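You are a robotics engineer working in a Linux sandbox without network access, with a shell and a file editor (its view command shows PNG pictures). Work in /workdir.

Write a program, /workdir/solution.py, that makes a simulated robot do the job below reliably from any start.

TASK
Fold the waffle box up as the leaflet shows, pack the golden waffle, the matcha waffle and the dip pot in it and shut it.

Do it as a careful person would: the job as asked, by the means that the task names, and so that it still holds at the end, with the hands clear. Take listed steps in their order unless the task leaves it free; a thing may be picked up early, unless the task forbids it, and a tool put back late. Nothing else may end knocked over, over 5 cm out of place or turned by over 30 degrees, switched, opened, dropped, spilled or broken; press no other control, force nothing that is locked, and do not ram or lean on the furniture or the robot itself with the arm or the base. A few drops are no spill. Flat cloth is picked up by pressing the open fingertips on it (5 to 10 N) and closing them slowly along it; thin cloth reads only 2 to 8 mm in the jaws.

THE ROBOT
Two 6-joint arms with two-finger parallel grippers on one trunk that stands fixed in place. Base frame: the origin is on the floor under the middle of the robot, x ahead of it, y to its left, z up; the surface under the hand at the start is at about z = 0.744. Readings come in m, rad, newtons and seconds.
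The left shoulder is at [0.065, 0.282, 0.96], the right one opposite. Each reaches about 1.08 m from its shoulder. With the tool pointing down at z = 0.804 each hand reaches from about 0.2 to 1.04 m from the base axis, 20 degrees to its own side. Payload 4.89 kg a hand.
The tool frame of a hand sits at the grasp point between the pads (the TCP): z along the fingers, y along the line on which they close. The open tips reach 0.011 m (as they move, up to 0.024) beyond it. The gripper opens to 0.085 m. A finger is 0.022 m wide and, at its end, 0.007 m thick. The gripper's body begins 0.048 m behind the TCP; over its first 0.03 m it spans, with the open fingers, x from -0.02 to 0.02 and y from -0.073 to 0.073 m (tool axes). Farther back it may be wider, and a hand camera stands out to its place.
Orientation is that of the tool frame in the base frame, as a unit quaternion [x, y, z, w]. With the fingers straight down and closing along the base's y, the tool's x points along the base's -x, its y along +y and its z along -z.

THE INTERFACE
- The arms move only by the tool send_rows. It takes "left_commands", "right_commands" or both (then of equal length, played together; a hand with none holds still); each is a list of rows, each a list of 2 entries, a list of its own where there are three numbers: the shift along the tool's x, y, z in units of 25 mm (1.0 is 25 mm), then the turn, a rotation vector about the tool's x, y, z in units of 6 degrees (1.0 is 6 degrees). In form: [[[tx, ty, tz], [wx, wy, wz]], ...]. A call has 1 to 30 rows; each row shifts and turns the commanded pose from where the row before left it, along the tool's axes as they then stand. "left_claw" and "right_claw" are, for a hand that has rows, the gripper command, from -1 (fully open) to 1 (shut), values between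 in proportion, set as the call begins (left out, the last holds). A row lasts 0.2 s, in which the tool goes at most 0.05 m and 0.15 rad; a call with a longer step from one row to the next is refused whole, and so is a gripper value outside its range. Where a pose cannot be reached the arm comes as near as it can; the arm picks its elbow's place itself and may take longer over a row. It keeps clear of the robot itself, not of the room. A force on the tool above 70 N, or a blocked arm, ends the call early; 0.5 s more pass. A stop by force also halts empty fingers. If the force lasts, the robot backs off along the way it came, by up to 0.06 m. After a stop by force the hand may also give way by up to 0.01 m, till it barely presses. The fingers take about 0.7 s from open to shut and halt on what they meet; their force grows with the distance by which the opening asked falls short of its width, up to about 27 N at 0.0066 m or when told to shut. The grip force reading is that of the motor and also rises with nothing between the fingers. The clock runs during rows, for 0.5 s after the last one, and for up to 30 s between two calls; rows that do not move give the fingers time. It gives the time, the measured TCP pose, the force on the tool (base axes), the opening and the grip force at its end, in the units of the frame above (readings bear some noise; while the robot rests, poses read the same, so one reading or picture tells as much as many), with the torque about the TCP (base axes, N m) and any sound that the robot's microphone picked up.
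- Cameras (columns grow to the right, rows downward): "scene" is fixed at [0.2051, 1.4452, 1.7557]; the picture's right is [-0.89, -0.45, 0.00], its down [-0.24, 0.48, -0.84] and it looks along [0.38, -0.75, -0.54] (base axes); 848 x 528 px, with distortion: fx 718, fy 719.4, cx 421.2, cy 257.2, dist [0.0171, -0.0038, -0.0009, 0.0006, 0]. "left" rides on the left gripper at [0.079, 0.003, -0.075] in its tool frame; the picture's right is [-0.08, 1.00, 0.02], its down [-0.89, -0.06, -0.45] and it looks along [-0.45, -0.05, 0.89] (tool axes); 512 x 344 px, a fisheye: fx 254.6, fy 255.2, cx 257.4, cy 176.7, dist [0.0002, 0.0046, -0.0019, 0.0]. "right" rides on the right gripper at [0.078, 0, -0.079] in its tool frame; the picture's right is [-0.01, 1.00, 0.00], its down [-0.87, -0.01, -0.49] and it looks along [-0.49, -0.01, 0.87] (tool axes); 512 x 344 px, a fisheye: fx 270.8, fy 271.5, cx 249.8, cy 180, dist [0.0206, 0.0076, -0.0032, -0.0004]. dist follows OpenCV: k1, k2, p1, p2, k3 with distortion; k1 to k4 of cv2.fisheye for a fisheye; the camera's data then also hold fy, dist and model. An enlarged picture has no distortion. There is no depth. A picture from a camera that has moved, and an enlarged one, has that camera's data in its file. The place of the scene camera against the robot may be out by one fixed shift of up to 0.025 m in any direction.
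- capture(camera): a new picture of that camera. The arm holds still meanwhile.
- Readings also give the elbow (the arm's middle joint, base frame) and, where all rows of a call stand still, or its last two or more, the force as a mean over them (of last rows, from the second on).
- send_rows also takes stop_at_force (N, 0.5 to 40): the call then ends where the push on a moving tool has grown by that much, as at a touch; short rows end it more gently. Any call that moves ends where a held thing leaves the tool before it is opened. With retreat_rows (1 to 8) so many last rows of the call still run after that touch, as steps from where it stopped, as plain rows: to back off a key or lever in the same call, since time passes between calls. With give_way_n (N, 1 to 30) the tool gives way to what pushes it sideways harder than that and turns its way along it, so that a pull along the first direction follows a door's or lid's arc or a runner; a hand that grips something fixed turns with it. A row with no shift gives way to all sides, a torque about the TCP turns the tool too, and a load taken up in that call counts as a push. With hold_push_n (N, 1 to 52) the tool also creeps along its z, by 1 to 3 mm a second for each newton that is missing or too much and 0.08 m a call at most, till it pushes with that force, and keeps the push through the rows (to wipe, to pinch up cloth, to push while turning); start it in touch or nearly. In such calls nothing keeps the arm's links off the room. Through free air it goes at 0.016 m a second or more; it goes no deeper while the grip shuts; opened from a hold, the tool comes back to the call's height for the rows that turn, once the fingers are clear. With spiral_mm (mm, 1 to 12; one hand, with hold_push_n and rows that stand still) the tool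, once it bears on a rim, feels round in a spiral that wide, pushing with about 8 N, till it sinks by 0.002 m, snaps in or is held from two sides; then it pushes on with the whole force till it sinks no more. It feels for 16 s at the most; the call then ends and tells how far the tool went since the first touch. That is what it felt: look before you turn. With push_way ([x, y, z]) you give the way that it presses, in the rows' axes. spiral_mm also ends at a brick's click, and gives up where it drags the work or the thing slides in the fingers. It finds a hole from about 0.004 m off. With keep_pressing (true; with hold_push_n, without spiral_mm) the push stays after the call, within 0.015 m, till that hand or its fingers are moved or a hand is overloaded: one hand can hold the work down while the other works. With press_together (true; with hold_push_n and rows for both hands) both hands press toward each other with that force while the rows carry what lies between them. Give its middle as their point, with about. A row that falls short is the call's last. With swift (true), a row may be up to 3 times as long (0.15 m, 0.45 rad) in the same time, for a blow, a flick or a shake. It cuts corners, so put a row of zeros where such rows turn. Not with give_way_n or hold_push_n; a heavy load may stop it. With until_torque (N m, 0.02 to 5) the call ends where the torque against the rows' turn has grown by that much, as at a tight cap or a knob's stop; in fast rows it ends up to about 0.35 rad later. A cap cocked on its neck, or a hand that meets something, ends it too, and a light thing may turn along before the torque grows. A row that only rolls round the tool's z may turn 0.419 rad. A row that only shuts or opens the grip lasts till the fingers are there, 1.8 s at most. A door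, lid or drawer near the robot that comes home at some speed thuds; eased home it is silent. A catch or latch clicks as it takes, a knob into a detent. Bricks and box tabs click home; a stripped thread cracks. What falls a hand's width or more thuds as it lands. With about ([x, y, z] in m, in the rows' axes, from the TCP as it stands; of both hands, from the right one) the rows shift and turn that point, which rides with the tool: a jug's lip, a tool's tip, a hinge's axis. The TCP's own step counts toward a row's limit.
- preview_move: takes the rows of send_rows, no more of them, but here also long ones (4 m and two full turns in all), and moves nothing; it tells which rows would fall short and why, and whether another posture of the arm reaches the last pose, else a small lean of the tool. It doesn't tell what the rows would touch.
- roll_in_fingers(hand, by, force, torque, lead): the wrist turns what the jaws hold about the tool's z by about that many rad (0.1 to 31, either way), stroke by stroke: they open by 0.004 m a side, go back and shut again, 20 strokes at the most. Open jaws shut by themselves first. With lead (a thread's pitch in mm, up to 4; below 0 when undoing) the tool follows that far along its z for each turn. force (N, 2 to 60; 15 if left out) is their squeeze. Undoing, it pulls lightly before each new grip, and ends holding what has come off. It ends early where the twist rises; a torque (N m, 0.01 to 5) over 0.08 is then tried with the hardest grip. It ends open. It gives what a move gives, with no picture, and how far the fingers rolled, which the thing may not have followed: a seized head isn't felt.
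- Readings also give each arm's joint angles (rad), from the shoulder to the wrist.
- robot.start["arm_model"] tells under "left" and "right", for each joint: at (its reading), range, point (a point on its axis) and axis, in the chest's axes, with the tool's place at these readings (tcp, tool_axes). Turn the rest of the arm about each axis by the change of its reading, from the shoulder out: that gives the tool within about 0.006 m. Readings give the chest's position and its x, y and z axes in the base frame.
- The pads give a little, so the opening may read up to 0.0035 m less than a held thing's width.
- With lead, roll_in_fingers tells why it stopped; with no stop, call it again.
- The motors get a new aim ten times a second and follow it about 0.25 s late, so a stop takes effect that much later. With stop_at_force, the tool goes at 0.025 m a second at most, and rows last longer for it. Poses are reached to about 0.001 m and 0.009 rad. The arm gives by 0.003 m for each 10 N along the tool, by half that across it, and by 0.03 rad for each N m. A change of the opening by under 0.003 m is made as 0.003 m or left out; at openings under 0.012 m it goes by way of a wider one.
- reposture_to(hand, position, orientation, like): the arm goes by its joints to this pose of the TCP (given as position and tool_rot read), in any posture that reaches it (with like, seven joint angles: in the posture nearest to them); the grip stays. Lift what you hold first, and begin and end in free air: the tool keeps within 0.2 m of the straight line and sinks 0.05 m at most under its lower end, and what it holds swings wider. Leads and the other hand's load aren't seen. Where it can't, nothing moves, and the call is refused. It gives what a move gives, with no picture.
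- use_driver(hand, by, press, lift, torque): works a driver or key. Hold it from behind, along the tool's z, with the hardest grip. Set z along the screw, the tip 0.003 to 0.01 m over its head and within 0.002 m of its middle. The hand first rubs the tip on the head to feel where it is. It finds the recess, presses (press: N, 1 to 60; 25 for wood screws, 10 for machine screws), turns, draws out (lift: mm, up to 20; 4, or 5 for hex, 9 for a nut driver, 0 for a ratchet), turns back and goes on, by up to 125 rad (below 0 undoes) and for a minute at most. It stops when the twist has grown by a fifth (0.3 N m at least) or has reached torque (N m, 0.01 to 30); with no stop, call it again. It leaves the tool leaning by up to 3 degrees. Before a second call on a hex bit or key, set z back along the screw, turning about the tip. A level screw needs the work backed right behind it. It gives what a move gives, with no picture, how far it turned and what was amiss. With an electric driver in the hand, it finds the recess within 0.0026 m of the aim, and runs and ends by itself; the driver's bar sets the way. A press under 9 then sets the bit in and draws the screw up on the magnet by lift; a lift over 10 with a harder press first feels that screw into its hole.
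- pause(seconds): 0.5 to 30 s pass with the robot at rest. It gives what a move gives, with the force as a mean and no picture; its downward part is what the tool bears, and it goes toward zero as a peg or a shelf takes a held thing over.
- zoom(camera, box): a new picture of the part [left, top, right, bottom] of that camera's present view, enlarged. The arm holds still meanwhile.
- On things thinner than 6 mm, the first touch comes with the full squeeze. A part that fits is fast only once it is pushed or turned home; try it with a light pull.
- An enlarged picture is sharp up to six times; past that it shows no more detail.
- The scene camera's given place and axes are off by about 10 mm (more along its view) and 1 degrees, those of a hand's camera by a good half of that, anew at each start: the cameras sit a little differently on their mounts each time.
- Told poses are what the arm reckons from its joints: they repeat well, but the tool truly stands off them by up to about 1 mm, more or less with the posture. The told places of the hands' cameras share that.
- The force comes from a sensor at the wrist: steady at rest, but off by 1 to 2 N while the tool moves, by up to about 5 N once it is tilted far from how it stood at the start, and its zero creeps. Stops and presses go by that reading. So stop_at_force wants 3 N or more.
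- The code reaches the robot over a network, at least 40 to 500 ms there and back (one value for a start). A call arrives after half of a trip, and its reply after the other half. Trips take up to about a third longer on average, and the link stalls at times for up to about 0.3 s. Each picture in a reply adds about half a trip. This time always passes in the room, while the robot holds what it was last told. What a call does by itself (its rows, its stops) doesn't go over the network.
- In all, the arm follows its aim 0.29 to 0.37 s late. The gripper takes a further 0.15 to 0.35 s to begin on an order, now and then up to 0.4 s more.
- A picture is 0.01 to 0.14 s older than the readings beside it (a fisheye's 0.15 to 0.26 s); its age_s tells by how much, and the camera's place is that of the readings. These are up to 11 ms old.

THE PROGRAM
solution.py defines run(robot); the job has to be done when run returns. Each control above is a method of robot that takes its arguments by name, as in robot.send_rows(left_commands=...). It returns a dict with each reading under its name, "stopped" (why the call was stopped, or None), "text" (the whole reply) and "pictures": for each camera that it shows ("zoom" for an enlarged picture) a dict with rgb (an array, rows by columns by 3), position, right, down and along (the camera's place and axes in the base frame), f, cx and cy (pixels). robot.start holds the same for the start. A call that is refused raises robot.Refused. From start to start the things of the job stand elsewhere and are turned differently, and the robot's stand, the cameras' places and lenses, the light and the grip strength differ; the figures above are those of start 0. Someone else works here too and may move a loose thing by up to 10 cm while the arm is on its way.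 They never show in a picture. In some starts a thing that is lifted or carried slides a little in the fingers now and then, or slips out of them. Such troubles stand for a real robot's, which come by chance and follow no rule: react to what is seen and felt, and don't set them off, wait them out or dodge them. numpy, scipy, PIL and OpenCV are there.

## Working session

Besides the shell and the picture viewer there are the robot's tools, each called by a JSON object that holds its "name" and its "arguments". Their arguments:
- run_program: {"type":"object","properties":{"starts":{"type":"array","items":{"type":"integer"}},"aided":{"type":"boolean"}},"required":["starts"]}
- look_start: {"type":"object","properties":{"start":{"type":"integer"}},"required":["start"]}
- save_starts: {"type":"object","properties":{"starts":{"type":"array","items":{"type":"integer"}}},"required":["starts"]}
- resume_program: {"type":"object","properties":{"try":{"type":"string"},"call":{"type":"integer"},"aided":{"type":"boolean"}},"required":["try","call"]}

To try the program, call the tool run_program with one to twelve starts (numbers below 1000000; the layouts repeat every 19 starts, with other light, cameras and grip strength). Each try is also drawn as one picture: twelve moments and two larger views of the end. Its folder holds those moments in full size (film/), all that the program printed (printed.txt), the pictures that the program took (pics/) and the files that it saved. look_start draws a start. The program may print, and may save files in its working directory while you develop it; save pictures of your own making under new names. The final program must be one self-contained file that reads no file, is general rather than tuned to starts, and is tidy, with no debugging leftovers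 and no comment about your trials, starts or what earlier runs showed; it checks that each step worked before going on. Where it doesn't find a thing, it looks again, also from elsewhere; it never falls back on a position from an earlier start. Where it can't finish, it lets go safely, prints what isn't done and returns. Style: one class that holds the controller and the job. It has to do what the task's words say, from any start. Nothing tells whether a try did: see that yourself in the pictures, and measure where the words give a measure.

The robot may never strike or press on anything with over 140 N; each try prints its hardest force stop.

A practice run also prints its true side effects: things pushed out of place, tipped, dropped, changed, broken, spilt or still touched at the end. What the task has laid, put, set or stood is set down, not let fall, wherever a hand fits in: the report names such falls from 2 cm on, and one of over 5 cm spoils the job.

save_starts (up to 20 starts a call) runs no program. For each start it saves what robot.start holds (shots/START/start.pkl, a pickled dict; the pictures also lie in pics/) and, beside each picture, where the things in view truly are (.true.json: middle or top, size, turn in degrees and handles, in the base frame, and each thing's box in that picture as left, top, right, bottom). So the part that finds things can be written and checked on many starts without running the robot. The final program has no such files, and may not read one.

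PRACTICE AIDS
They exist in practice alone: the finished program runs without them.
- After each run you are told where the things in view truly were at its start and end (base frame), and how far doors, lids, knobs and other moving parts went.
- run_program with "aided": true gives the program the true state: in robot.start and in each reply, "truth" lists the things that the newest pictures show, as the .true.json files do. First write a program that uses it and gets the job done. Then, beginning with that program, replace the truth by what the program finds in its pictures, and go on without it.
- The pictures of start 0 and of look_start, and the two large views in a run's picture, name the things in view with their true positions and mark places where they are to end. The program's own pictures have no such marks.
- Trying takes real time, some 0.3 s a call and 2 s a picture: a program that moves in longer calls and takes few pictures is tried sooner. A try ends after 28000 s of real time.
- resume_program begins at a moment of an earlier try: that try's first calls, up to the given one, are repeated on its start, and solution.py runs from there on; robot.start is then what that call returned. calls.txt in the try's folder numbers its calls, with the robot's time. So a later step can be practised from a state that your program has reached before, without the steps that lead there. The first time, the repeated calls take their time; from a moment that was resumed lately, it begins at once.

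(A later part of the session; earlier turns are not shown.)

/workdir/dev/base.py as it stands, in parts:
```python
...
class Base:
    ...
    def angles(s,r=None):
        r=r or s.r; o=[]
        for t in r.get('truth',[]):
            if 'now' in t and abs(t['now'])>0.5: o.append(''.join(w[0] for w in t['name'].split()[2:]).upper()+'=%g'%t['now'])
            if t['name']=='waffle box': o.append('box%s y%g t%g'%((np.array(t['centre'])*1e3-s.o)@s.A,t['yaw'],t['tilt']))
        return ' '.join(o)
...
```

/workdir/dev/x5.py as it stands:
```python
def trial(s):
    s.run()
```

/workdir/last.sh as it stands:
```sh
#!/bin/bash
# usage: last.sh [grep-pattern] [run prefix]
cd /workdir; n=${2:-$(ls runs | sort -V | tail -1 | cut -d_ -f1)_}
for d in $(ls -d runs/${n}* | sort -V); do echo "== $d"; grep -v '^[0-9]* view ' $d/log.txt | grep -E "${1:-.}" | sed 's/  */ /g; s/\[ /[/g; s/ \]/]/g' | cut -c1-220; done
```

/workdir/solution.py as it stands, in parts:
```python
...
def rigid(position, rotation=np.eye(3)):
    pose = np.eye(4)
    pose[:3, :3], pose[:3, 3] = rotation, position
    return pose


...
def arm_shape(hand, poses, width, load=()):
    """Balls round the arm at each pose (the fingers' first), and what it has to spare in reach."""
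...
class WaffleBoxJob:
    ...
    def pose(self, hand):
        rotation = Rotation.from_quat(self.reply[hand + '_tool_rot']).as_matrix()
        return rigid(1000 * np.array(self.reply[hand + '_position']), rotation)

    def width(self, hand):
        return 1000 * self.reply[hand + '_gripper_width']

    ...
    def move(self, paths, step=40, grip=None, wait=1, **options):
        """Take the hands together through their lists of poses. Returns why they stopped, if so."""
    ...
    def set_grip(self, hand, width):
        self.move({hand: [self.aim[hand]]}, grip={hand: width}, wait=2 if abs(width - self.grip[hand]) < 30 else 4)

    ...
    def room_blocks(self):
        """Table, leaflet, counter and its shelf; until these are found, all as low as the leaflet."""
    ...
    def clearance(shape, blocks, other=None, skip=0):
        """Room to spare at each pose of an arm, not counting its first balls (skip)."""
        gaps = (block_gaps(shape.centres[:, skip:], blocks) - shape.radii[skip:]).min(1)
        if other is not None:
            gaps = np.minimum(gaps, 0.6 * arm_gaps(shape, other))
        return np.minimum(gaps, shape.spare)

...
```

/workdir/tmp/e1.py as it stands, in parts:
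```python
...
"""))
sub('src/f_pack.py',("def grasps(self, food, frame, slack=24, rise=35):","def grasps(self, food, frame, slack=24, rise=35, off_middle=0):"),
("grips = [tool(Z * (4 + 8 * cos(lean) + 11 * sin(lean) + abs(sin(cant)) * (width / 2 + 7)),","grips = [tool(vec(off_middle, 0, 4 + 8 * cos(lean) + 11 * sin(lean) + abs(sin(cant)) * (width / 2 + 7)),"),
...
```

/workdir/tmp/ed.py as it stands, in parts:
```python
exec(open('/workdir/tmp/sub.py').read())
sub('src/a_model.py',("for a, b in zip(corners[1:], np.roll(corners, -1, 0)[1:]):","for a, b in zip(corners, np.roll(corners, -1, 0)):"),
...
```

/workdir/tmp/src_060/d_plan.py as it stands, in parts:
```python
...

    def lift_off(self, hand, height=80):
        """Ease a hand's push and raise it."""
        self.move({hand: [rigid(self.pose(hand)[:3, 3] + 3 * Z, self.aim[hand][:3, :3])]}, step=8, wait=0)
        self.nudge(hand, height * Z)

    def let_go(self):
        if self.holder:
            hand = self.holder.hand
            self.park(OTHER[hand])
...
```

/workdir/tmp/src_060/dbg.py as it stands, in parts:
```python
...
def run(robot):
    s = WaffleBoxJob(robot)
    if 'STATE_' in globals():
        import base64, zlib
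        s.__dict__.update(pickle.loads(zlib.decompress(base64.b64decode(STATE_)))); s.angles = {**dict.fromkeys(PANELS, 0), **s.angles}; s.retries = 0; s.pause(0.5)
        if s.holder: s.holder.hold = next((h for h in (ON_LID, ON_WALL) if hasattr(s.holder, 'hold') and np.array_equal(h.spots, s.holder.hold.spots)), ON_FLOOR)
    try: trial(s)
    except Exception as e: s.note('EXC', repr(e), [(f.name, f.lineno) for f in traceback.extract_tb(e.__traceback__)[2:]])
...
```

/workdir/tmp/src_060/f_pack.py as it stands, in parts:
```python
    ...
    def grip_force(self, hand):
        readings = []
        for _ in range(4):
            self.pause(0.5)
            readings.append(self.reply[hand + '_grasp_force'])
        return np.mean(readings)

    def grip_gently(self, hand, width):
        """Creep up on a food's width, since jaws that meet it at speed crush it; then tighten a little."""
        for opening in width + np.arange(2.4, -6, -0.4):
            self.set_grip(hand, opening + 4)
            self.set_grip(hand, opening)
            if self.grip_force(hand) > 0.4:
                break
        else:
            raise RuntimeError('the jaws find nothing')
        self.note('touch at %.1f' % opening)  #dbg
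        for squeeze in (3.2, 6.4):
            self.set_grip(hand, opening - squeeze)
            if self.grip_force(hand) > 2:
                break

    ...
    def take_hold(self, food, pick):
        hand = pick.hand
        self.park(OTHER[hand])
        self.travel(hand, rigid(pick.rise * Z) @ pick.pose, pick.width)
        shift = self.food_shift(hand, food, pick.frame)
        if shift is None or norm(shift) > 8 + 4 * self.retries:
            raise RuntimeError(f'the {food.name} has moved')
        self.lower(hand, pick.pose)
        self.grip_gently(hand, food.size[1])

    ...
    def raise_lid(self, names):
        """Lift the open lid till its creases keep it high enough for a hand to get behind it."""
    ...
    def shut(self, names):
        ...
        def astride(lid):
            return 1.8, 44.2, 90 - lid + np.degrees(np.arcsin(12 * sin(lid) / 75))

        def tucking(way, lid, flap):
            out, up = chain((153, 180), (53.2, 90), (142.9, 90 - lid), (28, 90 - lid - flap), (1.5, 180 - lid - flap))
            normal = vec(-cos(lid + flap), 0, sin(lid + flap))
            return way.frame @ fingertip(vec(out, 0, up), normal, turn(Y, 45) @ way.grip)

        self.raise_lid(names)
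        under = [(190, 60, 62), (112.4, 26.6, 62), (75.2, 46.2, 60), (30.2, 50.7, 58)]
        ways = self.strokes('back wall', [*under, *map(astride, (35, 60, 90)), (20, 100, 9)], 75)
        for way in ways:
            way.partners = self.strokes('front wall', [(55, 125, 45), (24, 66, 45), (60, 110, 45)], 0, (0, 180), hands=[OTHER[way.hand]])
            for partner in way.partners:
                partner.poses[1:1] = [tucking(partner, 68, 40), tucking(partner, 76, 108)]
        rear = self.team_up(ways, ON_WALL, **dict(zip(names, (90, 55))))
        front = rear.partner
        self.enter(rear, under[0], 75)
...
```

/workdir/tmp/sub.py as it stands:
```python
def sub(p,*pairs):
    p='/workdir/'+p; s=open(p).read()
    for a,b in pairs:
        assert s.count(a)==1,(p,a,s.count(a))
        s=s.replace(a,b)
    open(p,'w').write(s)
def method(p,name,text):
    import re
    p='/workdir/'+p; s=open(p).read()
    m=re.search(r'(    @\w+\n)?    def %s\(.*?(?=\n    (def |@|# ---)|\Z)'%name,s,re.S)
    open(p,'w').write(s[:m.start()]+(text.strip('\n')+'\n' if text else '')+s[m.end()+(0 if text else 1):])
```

View /workdir/tmp/m0.png

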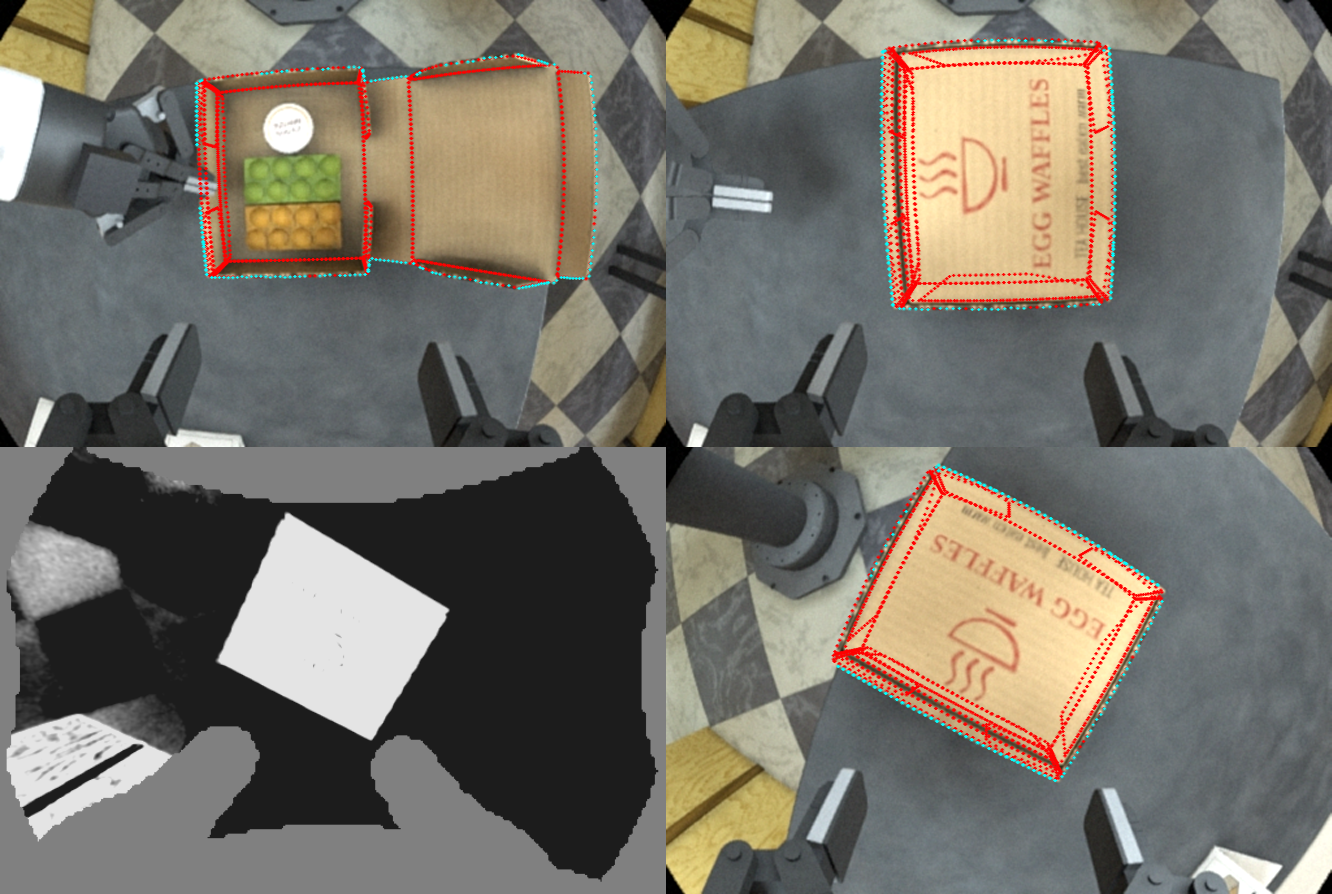

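```bash
cd /workdir && python3 - <<'EOF'
exec(open('/workdir/tmp/sub.py').read())
method('src/d_plan.py','lift_off','''
    def lift_off(self, hand, height=80):
        """Ease a hand's push and raise it, as far as the room allows."""
        self.move({hand: [rigid(self.pose(hand)[:3, 3] + 3 * Z, self.aim[hand][:3, :3])]}, step=8, wait=0)
        poses = np.array([rigid(up * Z) @ self.aim[hand] for up in np.linspace(0, height, 9)])
        gaps = self.clearance(arm_shape(hand, poses, self.width(hand)), self.room_blocks()[1:])
        self.move({hand: poses[np.cumprod(gaps >= min(gaps[0], 0)) > 0][-1:]})
''')
method('src/f_pack.py','grip_gently','''
    def grip_gently(self, hand, food):
        """Creep up on a food's width, since jaws that meet it at speed crush it; then tighten a little."""
        step = 0.4 if food.name == 'dip pot' else 3.1
        for opening in food.size[1] + np.arange(2, -8, -step):
            if step < 3:  # the jaws make so small a change only by way of a wider opening
                self.set_grip(hand, opening + 4)
            self.set_grip(hand, opening)
            if self.grip_force(hand) > 0.4:
                break
        else:
            raise RuntimeError('the jaws find nothing')
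        for squeeze in (3.2, 6.4):
            self.set_grip(hand, opening - squeeze)
            if self.grip_force(hand) > 2:
                break
        self.note('touch at %.1f, squeeze %.1f, %.1f N' % (opening, squeeze, self.reply[hand + '_grasp_force']))  #dbg
''')
sub('src/f_pack.py',("self.grip_gently(hand, food.size[1])","self.grip_gently(hand, food)"),
("        self.raise_lid(names)\n","        if self.angles['lid'] > 84:\n            return\n        self.raise_lid(names)\n"))
EOF
./build.sh dev/x5.py; ./dry.sh tmp/t8.py 0 6; grep -n "def run" solution.py
```

```text
0 8s sim 488 |pack R 39,43,45 lean10 h120 |push |pack R 20,22,35 lean13 h120 |push |pack R h120 |shut L* L*
6 8s sim 489 |pack R 42,45,45 lean0 h120 |push |pack R 27,41,30 lean10 h120 |push |pack R 41,43,44 lean10 h120 |shut L* L*
388:    def run_path(self, hand, path, width=None, **options):
1707:    def run(self):
1722:def run(robot):
1753:def run(robot):
```

```bash
cd /workdir && df -h . | tail -1; du -sh runs
```

```text
/dev/vda        252G  2.5G   79G   4% /
896M	runs
```

{"name": "run_program", "arguments": {"starts": [95,96,98,102,103,108], "aided": true}}

```text
start 95: the program ran to its end; ended at 2268 s after 788 calls; force stops 0; side effects: none; picture: runs/061_start95/film.png
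truly, at the start (base frame, m): waffle box middle [0.749, 0.22, 0.745], turned -37.0 degrees; golden waffle middle [0.756, -0.267, 0.753], turned 115.0 degrees; waffle box inside top [0.75, 0.221, 0.747], turned -37.0 degrees; matcha waffle middle [0.92, -0.294, 0.753], turned 57.0 degrees; dip pot middle [0.829, -0.084, 0.756], turned 126.0 degrees; waffle box left front ear middle [0.593, 0.209, 0.745], turned to -0.0 degrees (shut 90.0, open 0.0); waffle box left side middle [0.655, 0.291, 0.745], turned to -0.0 degrees (shut 90.0, open 0.0); waffle box wall top middle [0.669, 0.114, 0.745], turned to -0.0 degrees (shut 90.0, open 0.0); waffle box front wall middle [0.687, 0.137, 0.745], turned to -0.0 degrees (shut 90.0, open 0.0); waffle box inner wall middle [0.651, 0.09, 0.745], turned to -0.0 degrees (shut 90.0, open 0.0); waffle box left back ear middle [0.717, 0.373, 0.745], turned to 0.0 degrees (shut 90.0, open 0.0); waffle box right front ear middle [0.781, 0.067, 0.745], turned to -0.0 degrees (shut 90.0, open 0.0)
truly, at the end (base frame, m): 
truly, parts that move: waffle box left front ear turns from 90 (shut) to 0 (open) degrees: -0 at the start, -40.5 to 144.3 on the way, 89.6 at the end; waffle box left side turns from 90 (shut) to 0 (open) degrees: -0 at the start, -0 to 149.7 on the way, 89.5 at the end; waffle box wall top turns from 90 (shut) to 0 (open) degrees: -0 at the start, -0 to 97.1 on the way, 80.9 at the end; waffle box front wall turns from 90 (shut) to 0 (open) degrees: -0 at the start, -0 to 90.5 on the way, 89.5 at the end; waffle box inner wall turns from 90 (shut) to 0 (open) degrees: -0 at the start, -0 to 109.5 on the way, 98.2 at the end; waffle box left back ear turns from 90 (shut) to 0 (open) degrees: 0 at the start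, -40.5 to 144.6 on the way, 89.5 at the end; waffle box right front ear turns from 90 (shut) to 0 (open) degrees: -0 at the start, -43.4 to 144.7 on the way, 89.6 at the end; waffle box back wall turns from 90 (shut) to 0 (open) degrees: -0 at the start, -0.4 to 90.5 on the way, 87.6 at the end

start 96: the program ran to its end; ended at 2159 s after 758 calls; force stops 0; side effects: wb plain broken; picture: runs/061_start96/film.png
truly, at the start (base frame, m): waffle box middle [0.839, 0.011, 0.742], turned 169.0 degrees; golden waffle middle [0.869, -0.385, 0.75], turned -44.0 degrees; waffle box inside top [0.839, 0.009, 0.744], turned 169.0 degrees; matcha waffle middle [0.648, -0.347, 0.75], turned 113.0 degrees; dip pot middle [0.958, -0.382, 0.753], turned 70.0 degrees; waffle box right lid wing middle [0.695, -0.169, 0.742], turned to 0.0 degrees (shut 90.0, open 0.0); waffle box right side middle [0.723, 0.034, 0.742], turned to -0.0 degrees (shut 90.0, open 0.0); waffle box right front ear middle [0.743, 0.134, 0.742], turned to -0.0 degrees (shut 90.0, open 0.0); waffle box right back ear middle [0.704, -0.067, 0.742], turned to 0.0 degrees (shut 90.0, open 0.0); waffle box lid flap middle [0.782, -0.278, 0.742], turned to 0.0 degrees (shut 90.0, open 0.0); waffle box lid middle [0.8, -0.186, 0.742], turned to 0.0 degrees (shut 90.0, open 0.0); waffle box front wall middle [0.859, 0.112, 0.742], turned to -0.0 degrees (shut 90.0, open 0.0); waffle box back wall middle [0.819, -0.09, 0.742], turned to -0.0 degrees (shut 90.0, open 0.0); waffle box wall top middle [0.865, 0.142, 0.742], turned to -0.0 degrees (shut 90.0, open 0.0); waffle box inner wall middle [0.87, 0.171, 0.742], turned to -0.0 degrees (shut 90.0, open 0.0)
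truly, at the end (base frame, m): waffle box middle [0.687, 0.18, 0.742], turned -179.0 degrees; golden waffle middle [0.738, 0.168, 0.753], turned -89.0 degrees; waffle box inside top [0.687, 0.178, 0.744], turned -179.0 degrees; matcha waffle middle [0.688, 0.175, 0.753], turned 91.0 degrees; dip pot middle [0.638, 0.178, 0.756], turned 84.0 degrees; waffle box wall top middle [0.685, 0.253, 0.796], turned to 80.7 degrees (shut 90.0, open 0.0); waffle box inner wall middle [0.685, 0.25, 0.77], turned to 98.4 degrees (shut 90.0, open 0.0); waffle box front wall middle [0.685, 0.257, 0.769], turned to 89.5 degrees (shut 90.0, open 0.0); waffle box left side middle [0.779, 0.182, 0.769], turned to 89.6 degrees (shut 90.0, open 0.0); waffle box right side middle [0.596, 0.178, 0.769], turned to 90.1 degrees (shut 90.0, open 0.0); waffle box left back ear middle [0.751, 0.105, 0.769], turned to 84.7 degrees (shut 90.0, open 0.0); waffle box right back ear middle [0.627, 0.103, 0.769], turned to 85.8 degrees (shut 90.0, open 0.0); waffle box back wall middle [0.689, 0.081, 0.756], turned to 31.9 degrees (shut 90.0, open 0.0); waffle box left lid wing middle [0.778, 0.02, 0.836], turned to 88.6 degrees (shut 90.0, open 0.0); waffle box right lid wing middle [0.606, 0.016, 0.836], turned to 95.3 degrees (shut 90.0, open 0.0); waffle box lid middle [0.691, 0.006, 0.819], turned to 11.4 degrees (shut 90.0, open 0.0)
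truly, parts that move: waffle box right lid wing turns from 90 (shut) to 0 (open) degrees: 0 at the start, 0 to 160.3 on the way, 95.3 at the end; waffle box right side turns from 90 (shut) to 0 (open) degrees: -0 at the start, -0 to 148.5 on the way, 90.1 at the end; waffle box right front ear turns from 90 (shut) to 0 (open) degrees: -0 at the start, -35.7 to 143.9 on the way, 89.6 at the end; waffle box right back ear turns from 90 (shut) to 0 (open) degrees: 0 at the start, -35.7 to 146.2 on the way, 85.8 at the end; waffle box lid flap turns from 90 (shut) to 0 (open) degrees: 0 at the start, 0 to 113.5 on the way, 52 at the end; waffle box lid turns from 90 (shut) to 0 (open) degrees: 0 at the start, 0 to 33.6 on the way, 11.4 at the end; waffle box front wall turns from 90 (shut) to 0 (open) degrees: -0 at the start, -0 to 90.6 on the way, 89.5 at the end; waffle box back wall turns from 90 (shut) to 0 (open) degrees: -0 at the start, -0.4 to 90.5 on the way, 31.9 at the end
Gave up because the back wall is not folded. Not done: shut (back wall, lid, flap).

start 98: the program ran to its end; ended at 2174 s after 744 calls; force stops 1, the hardest at 70 N; side effects: none; picture: runs/061_start98/film.png
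truly, at the start (base frame, m): waffle box middle [0.778, -0.195, 0.75], turned -24.0 degrees; golden waffle middle [0.896, -0.475, 0.758], turned 78.0 degrees; waffle box inside top [0.778, -0.194, 0.751], turned -24.0 degrees; matcha waffle middle [0.69, -0.541, 0.758], turned 29.0 degrees; dip pot middle [0.605, -0.415, 0.76], turned 6.0 degrees; waffle box left back ear middle [0.713, -0.053, 0.75], turned to 0.0 degrees (shut 90.0, open 0.0); waffle box left lid wing middle [0.765, 0.035, 0.75], turned to 0.0 degrees (shut 90.0, open 0.0); waffle box left side middle [0.67, -0.146, 0.75], turned to -0.0 degrees (shut 90.0, open 0.0); waffle box inner wall middle [0.71, -0.343, 0.75], turned to -0.0 degrees (shut 90.0, open 0.0); waffle box wall top middle [0.723, -0.316, 0.75], turned to -0.0 degrees (shut 90.0, open 0.0); waffle box left front ear middle [0.628, -0.24, 0.75], turned to -0.0 degrees (shut 90.0, open 0.0); waffle box back wall middle [0.82, -0.101, 0.75], turned to -0.0 degrees (shut 90.0, open 0.0); waffle box front wall middle [0.735, -0.289, 0.75], turned to -0.0 degrees (shut 90.0, open 0.0); waffle box lid middle [0.861, -0.012, 0.75], turned to 0.0 degrees (shut 90.0, open 0.0)
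truly, at the end (base frame, m): waffle box middle [0.715, -0.039, 0.75], turned -7.0 degrees; golden waffle middle [0.769, -0.044, 0.761], turned 83.0 degrees; waffle box inside top [0.715, -0.037, 0.751], turned -7.0 degrees; matcha waffle middle [0.716, -0.04, 0.761], turned 82.0 degrees; dip pot middle [0.664, -0.029, 0.763], turned 32.0 degrees; waffle box wall top middle [0.705, -0.112, 0.803], turned to 81.1 degrees (shut 90.0, open 0.0); waffle box inner wall middle [0.706, -0.108, 0.778], turned to 98.0 degrees (shut 90.0, open 0.0); waffle box front wall middle [0.705, -0.115, 0.776], turned to 89.5 degrees (shut 90.0, open 0.0); waffle box left front ear middle [0.644, -0.104, 0.776], turned to 89.6 degrees (shut 90.0, open 0.0); waffle box right front ear middle [0.767, -0.12, 0.776], turned to 89.6 degrees (shut 90.0, open 0.0); waffle box left side middle [0.624, -0.027, 0.776], turned to 90.2 degrees (shut 90.0, open 0.0); waffle box right side middle [0.805, -0.051, 0.776], turned to 90.2 degrees (shut 90.0, open 0.0); waffle box left back ear middle [0.662, 0.044, 0.776], turned to 85.8 degrees (shut 90.0, open 0.0); waffle box right back ear middle [0.786, 0.028, 0.776], turned to 85.9 degrees (shut 90.0, open 0.0); waffle box back wall middle [0.727, 0.059, 0.764], turned to 32.1 degrees (shut 90.0, open 0.0); waffle box left lid wing middle [0.651, 0.132, 0.844], turned to 95.7 degrees (shut 90.0, open 0.0)
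truly, parts that move: waffle box left back ear turns from 90 (shut) to 0 (open) degrees: 0 at the start, -32.8 to 145 on the way, 85.8 at the end; waffle box left lid wing turns from 90 (shut) to 0 (open) degrees: 0 at the start, 0 to 160.9 on the way, 95.7 at the end; waffle box left side turns from 90 (shut) to 0 (open) degrees: -0 at the start, -0 to 147.9 on the way, 90.2 at the end; waffle box inner wall turns from 90 (shut) to 0 (open) degrees: -0 at the start, -0 to 109.8 on the way, 98 at the end; waffle box wall top turns from 90 (shut) to 0 (open) degrees: -0 at the start, -0 to 97.5 on the way, 81.1 at the end; waffle box left front ear turns from 90 (shut) to 0 (open) degrees: -0 at the start, -32.8 to 146.1 on the way, 89.6 at the end; waffle box back wall turns from 90 (shut) to 0 (open) degrees: -0 at the start, -0 to 90.5 on the way, 32.1 at the end; waffle box front wall turns from 90 (shut) to 0 (open) degrees: -0 at the start, -0 to 90.5 on the way, 89.5 at the end
Gave up because the back wall is not folded. Not done: shut (back wall, lid, flap).

start 102: the program ran to its end; ended at 1241 s after 388 calls; force stops 1, the hardest at 70 N; side effects: none; picture: runs/061_start102/film.png
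truly, at the start (base frame, m): waffle box middle [0.702, 0.353, 0.734], turned 53.0 degrees; golden waffle middle [0.917, 0.234, 0.742], turned 174.0 degrees; waffle box inside top [0.7, 0.354, 0.736], turned 53.0 degrees; matcha waffle middle [0.884, 0.067, 0.742], turned 32.0 degrees; dip pot middle [0.964, 0.033, 0.744], turned -9.0 degrees; waffle box back wall middle [0.62, 0.416, 0.734], turned to -0.0 degrees (shut 90.0, open 0.0); waffle box right back ear middle [0.692, 0.509, 0.734], turned to 0.0 degrees (shut 90.0, open 0.0); waffle box lid middle [0.542, 0.475, 0.734], turned to 0.0 degrees (shut 90.0, open 0.0); waffle box right lid wing middle [0.604, 0.562, 0.734], turned to 0.0 degrees (shut 90.0, open 0.0); waffle box right side middle [0.773, 0.447, 0.734], turned to -0.0 degrees (shut 90.0, open 0.0); waffle box left back ear middle [0.549, 0.321, 0.734], turned to 0.0 degrees (shut 90.0, open 0.0); waffle box left lid wing middle [0.474, 0.392, 0.734], turned to 0.0 degrees (shut 90.0, open 0.0); waffle box lid flap middle [0.468, 0.532, 0.734], turned to 0.0 degrees (shut 90.0, open 0.0); waffle box left side middle [0.63, 0.259, 0.734], turned to 0.0 degrees (shut 90.0, open 0.0); waffle box front wall middle [0.784, 0.29, 0.734], turned to -0.0 degrees (shut 90.0, open 0.0); waffle box right front ear middle [0.855, 0.384, 0.734], turned to -0.0 degrees (shut 90.0, open 0.0)
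truly, at the end (base frame, m): waffle box middle [0.715, 0.293, 0.734], turned 64.0 degrees; golden waffle middle [0.916, 0.232, 0.742], turned 176.0 degrees; waffle box inside top [0.714, 0.294, 0.736], turned 64.0 degrees; matcha waffle middle [0.884, 0.067, 0.742], turned 32.0 degrees; dip pot middle [0.964, 0.033, 0.744], turned -9.0 degrees; waffle box lid flap middle [0.479, 0.409, 0.846], turned to 17.1 degrees (shut 90.0, open 0.0)
truly, parts that move: waffle box back wall turns from 90 (shut) to 0 (open) degrees: -0 at the start, -0 to 90.5 on the way, 26.7 at the end; waffle box right back ear turns from 90 (shut) to 0 (open) degrees: 0 at the start, -40.5 to 143.8 on the way, 84.5 at the end; waffle box lid turns from 90 (shut) to 0 (open) degrees: 0 at the start, -0.1 to 21.3 on the way, 3.2 at the end; waffle box right lid wing turns from 90 (shut) to 0 (open) degrees: 0 at the start, 0 to 0.2 on the way, 0.2 at the end; waffle box right side turns from 90 (shut) to 0 (open) degrees: -0 at the start, -0 to 149.7 on the way, 89.9 at the end; waffle box left back ear turns from 90 (shut) to 0 (open) degrees: 0 at the start, -27.9 to 143.5 on the way, 84.7 at the end; waffle box left lid wing turns from 90 (shut) to 0 (open) degrees: 0 at the start, 0 to 0 on the way, 0 at the end; waffle box lid flap turns from 90 (shut) to 0 (open) degrees: 0 at the start, 0 to 23.6 on the way, 17.1 at the end
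Gave up because the box can't be made out. Not done: fold up (left wing); fold up (right wing); fold up (flap); pack (golden waffle); push aside (golden waffle); pack (matcha waffle); push aside (matcha waffle); pack (dip pot); shut (back wall, lid, flap).

start 103: the program ran to its end; ended at 2274 s after 818 calls; force stops 0; side effects: none; picture: runs/061_start103/film.png
truly, at the start (base frame, m): waffle box middle [0.786, 0.224, 0.746], turned 158.0 degrees; golden waffle middle [0.871, -0.254, 0.755], turned 86.0 degrees; waffle box inside top [0.785, 0.222, 0.748], turned 158.0 degrees; matcha waffle middle [0.767, -0.464, 0.755], turned 103.0 degrees; dip pot middle [0.854, -0.369, 0.757], turned 35.0 degrees; waffle box right side middle [0.676, 0.268, 0.746], turned to 0.0 degrees (shut 90.0, open 0.0); waffle box right back ear middle [0.638, 0.173, 0.746], turned to 0.0 degrees (shut 90.0, open 0.0); waffle box right front ear middle [0.714, 0.363, 0.746], turned to -0.0 degrees (shut 90.0, open 0.0); waffle box back wall middle [0.747, 0.128, 0.746], turned to -0.0 degrees (shut 90.0, open 0.0); waffle box front wall middle [0.824, 0.32, 0.746], turned to -0.0 degrees (shut 90.0, open 0.0); waffle box wall top middle [0.835, 0.348, 0.746], turned to -0.0 degrees (shut 90.0, open 0.0); waffle box right lid wing middle [0.61, 0.074, 0.746], turned to 0.0 degrees (shut 90.0, open 0.0); waffle box inner wall middle [0.846, 0.375, 0.746], turned to -0.0 degrees (shut 90.0, open 0.0); waffle box lid middle [0.711, 0.037, 0.746], turned to -0.0 degrees (shut 90.0, open 0.0); waffle box left side middle [0.895, 0.18, 0.746], turned to -0.0 degrees (shut 90.0, open 0.0); waffle box left back ear middle [0.857, 0.085, 0.746], turned to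 0.0 degrees (shut 90.0, open 0.0)
truly, at the end (base frame, m): waffle box middle [0.73, 0.179, 0.746], turned -177.0 degrees; golden waffle middle [0.786, 0.168, 0.758], turned 93.0 degrees; waffle box inside top [0.73, 0.177, 0.748], turned -177.0 degrees; matcha waffle middle [0.734, 0.169, 0.758], turned 93.0 degrees; dip pot middle [0.681, 0.166, 0.76], turned 48.0 degrees
truly, parts that move: waffle box right side turns from 90 (shut) to 0 (open) degrees: 0 at the start, 0 to 146.9 on the way, 89.9 at the end; waffle box right back ear turns from 90 (shut) to 0 (open) degrees: 0 at the start, -28.3 to 143.9 on the way, 89.5 at the end; waffle box right front ear turns from 90 (shut) to 0 (open) degrees: -0 at the start, -28.4 to 144.1 on the way, 89.6 at the end; waffle box back wall turns from 90 (shut) to 0 (open) degrees: -0 at the start, -0.2 to 90.5 on the way, 87.6 at the end; waffle box front wall turns from 90 (shut) to 0 (open) degrees: -0 at the start, -0 to 90.5 on the way, 89.5 at the end; waffle box wall top turns from 90 (shut) to 0 (open) degrees: -0 at the start, -0 to 97.1 on the way, 82.3 at the end; waffle box right lid wing turns from 90 (shut) to 0 (open) degrees: 0 at the start, 0 to 162.6 on the way, 96.3 at the end; waffle box inner wall turns from 90 (shut) to 0 (open) degrees: -0 at the start, -0 to 108.8 on the way, 96.8 at the end

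start 108: the program ran to its end; ended at 2554 s after 919 calls; force stops 0; side effects: wb dip broken; picture: runs/061_start108/film.png
truly, at the start (base frame, m): waffle box middle [0.849, -0.061, 0.75], turned 157.0 degrees; golden waffle middle [0.76, -0.608, 0.759], turned -118.0 degrees; waffle box inside top [0.848, -0.062, 0.752], turned 157.0 degrees; matcha waffle middle [0.646, -0.463, 0.759], turned -84.0 degrees; dip pot middle [0.882, -0.585, 0.761], turned 22.0 degrees; waffle box right back ear middle [0.7, -0.11, 0.75], turned to 0.0 degrees (shut 90.0, open 0.0); waffle box right side middle [0.74, -0.015, 0.75], turned to 0.0 degrees (shut 90.0, open 0.0); waffle box right lid wing middle [0.671, -0.208, 0.75], turned to 0.0 degrees (shut 90.0, open 0.0); waffle box right front ear middle [0.78, 0.079, 0.75], turned to -0.0 degrees (shut 90.0, open 0.0); waffle box back wall middle [0.809, -0.156, 0.75], turned to -0.0 degrees (shut 90.0, open 0.0); waffle box lid flap middle [0.735, -0.333, 0.75], turned to 0.0 degrees (shut 90.0, open 0.0); waffle box lid middle [0.771, -0.246, 0.75], turned to 0.0 degrees (shut 90.0, open 0.0)
truly, at the end (base frame, m): waffle box middle [0.796, 0.06, 0.75], turned 169.0 degrees; golden waffle middle [0.846, 0.046, 0.762], turned -101.0 degrees; waffle box inside top [0.796, 0.058, 0.752], turned 169.0 degrees; matcha waffle middle [0.791, 0.058, 0.762], turned -101.0 degrees; dip pot middle [0.741, 0.067, 0.764], turned 52.0 degrees
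truly, parts that move: waffle box right back ear turns from 90 (shut) to 0 (open) degrees: 0 at the start, -37.9 to 146.6 on the way, 86.5 at the end; waffle box right side turns from 90 (shut) to 0 (open) degrees: 0 at the start, 0 to 149 on the way, 89.8 at the end; waffle box right lid wing turns from 90 (shut) to 0 (open) degrees: 0 at the start, 0 to 160.2 on the way, 95.5 at the end; waffle box right front ear turns from 90 (shut) to 0 (open) degrees: -0 at the start, -37.9 to 146.1 on the way, 89.6 at the end; waffle box back wall turns from 90 (shut) to 0 (open) degrees: -0 at the start, -0.1 to 90.5 on the way, 33 at the end; waffle box lid flap turns from 90 (shut) to 0 (open) degrees: 0 at the start, 0 to 117.2 on the way, 60.3 at the end; waffle box lid turns from 90 (shut) to 0 (open) degrees: 0 at the start, 0 to 5.4 on the way, 5.4 at the end; waffle box left back ear turns from 90 (shut) to 0 (open) degrees: 0 at the start, -40.2 to 145.6 on the way, 86 at the end
Gave up because the dip pot can't be found. Not done: pack (dip pot); shut (back wall, lid, flap).
```

```bash
cd /workdir; ./last.sh "TROUBLE|EXC|lack"; cat runs/061*/printed.txt | cut -c1-300
```

```text
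== runs/061_start95
1545 TROUBLE the matcha waffle has slipped out
== runs/061_start96
1252 travel right 30 lack 5.0
1834 TROUBLE the back wall is not folded
1932 TROUBLE the back wall is not folded
2043 TROUBLE the back wall is not folded
2150 TROUBLE the back wall is not folded
== runs/061_start98
1340 travel right 13 lack 2.7
1800 TROUBLE the back wall is not folded
1925 TROUBLE the back wall is not folded
2047 TROUBLE the back wall is not folded
2165 TROUBLE the back wall is not folded
== runs/061_start102
1055 TROUBLE the left arm stopped: stopped in row 9 (left hand): the force on the tool passed its limit at 70 N (the readings are from after the stop); the commanded pose is now the measured one
1155 TROUBLE the box can't be made out
1195 TROUBLE the box can't be made out
1231 TROUBLE the box can't be made out
== runs/061_start103
1685 TROUBLE the dip pot has moved
2064 TROUBLE the box can't be made out
== runs/061_start108
474 TROUBLE the box can't be made out
675 TROUBLE the box can't be made out
2048 TROUBLE the dip pot has slipped out
2364 TROUBLE the dip pot is not in the box
2460 TROUBLE the dip pot can't be found
2547 TROUBLE the dip pot can't be found
Gave up because the box can't be made out. Not done: fold up (left wing); fold up (right wing); fold up (flap); pack (golden waffle); push aside (golden waffle); pack (matcha waffle); push aside (matcha waffle); pack (dip pot); shut (back wall, lid, flap).
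Gave up because the dip pot can't be found. Not done: pack (dip pot); shut (back wall, lid, flap).
Gave up because the back wall is not folded. Not done: shut (back wall, lid, flap).
Gave up because the back wall is not folded. Not done: shut (back wall, lid, flap).
```

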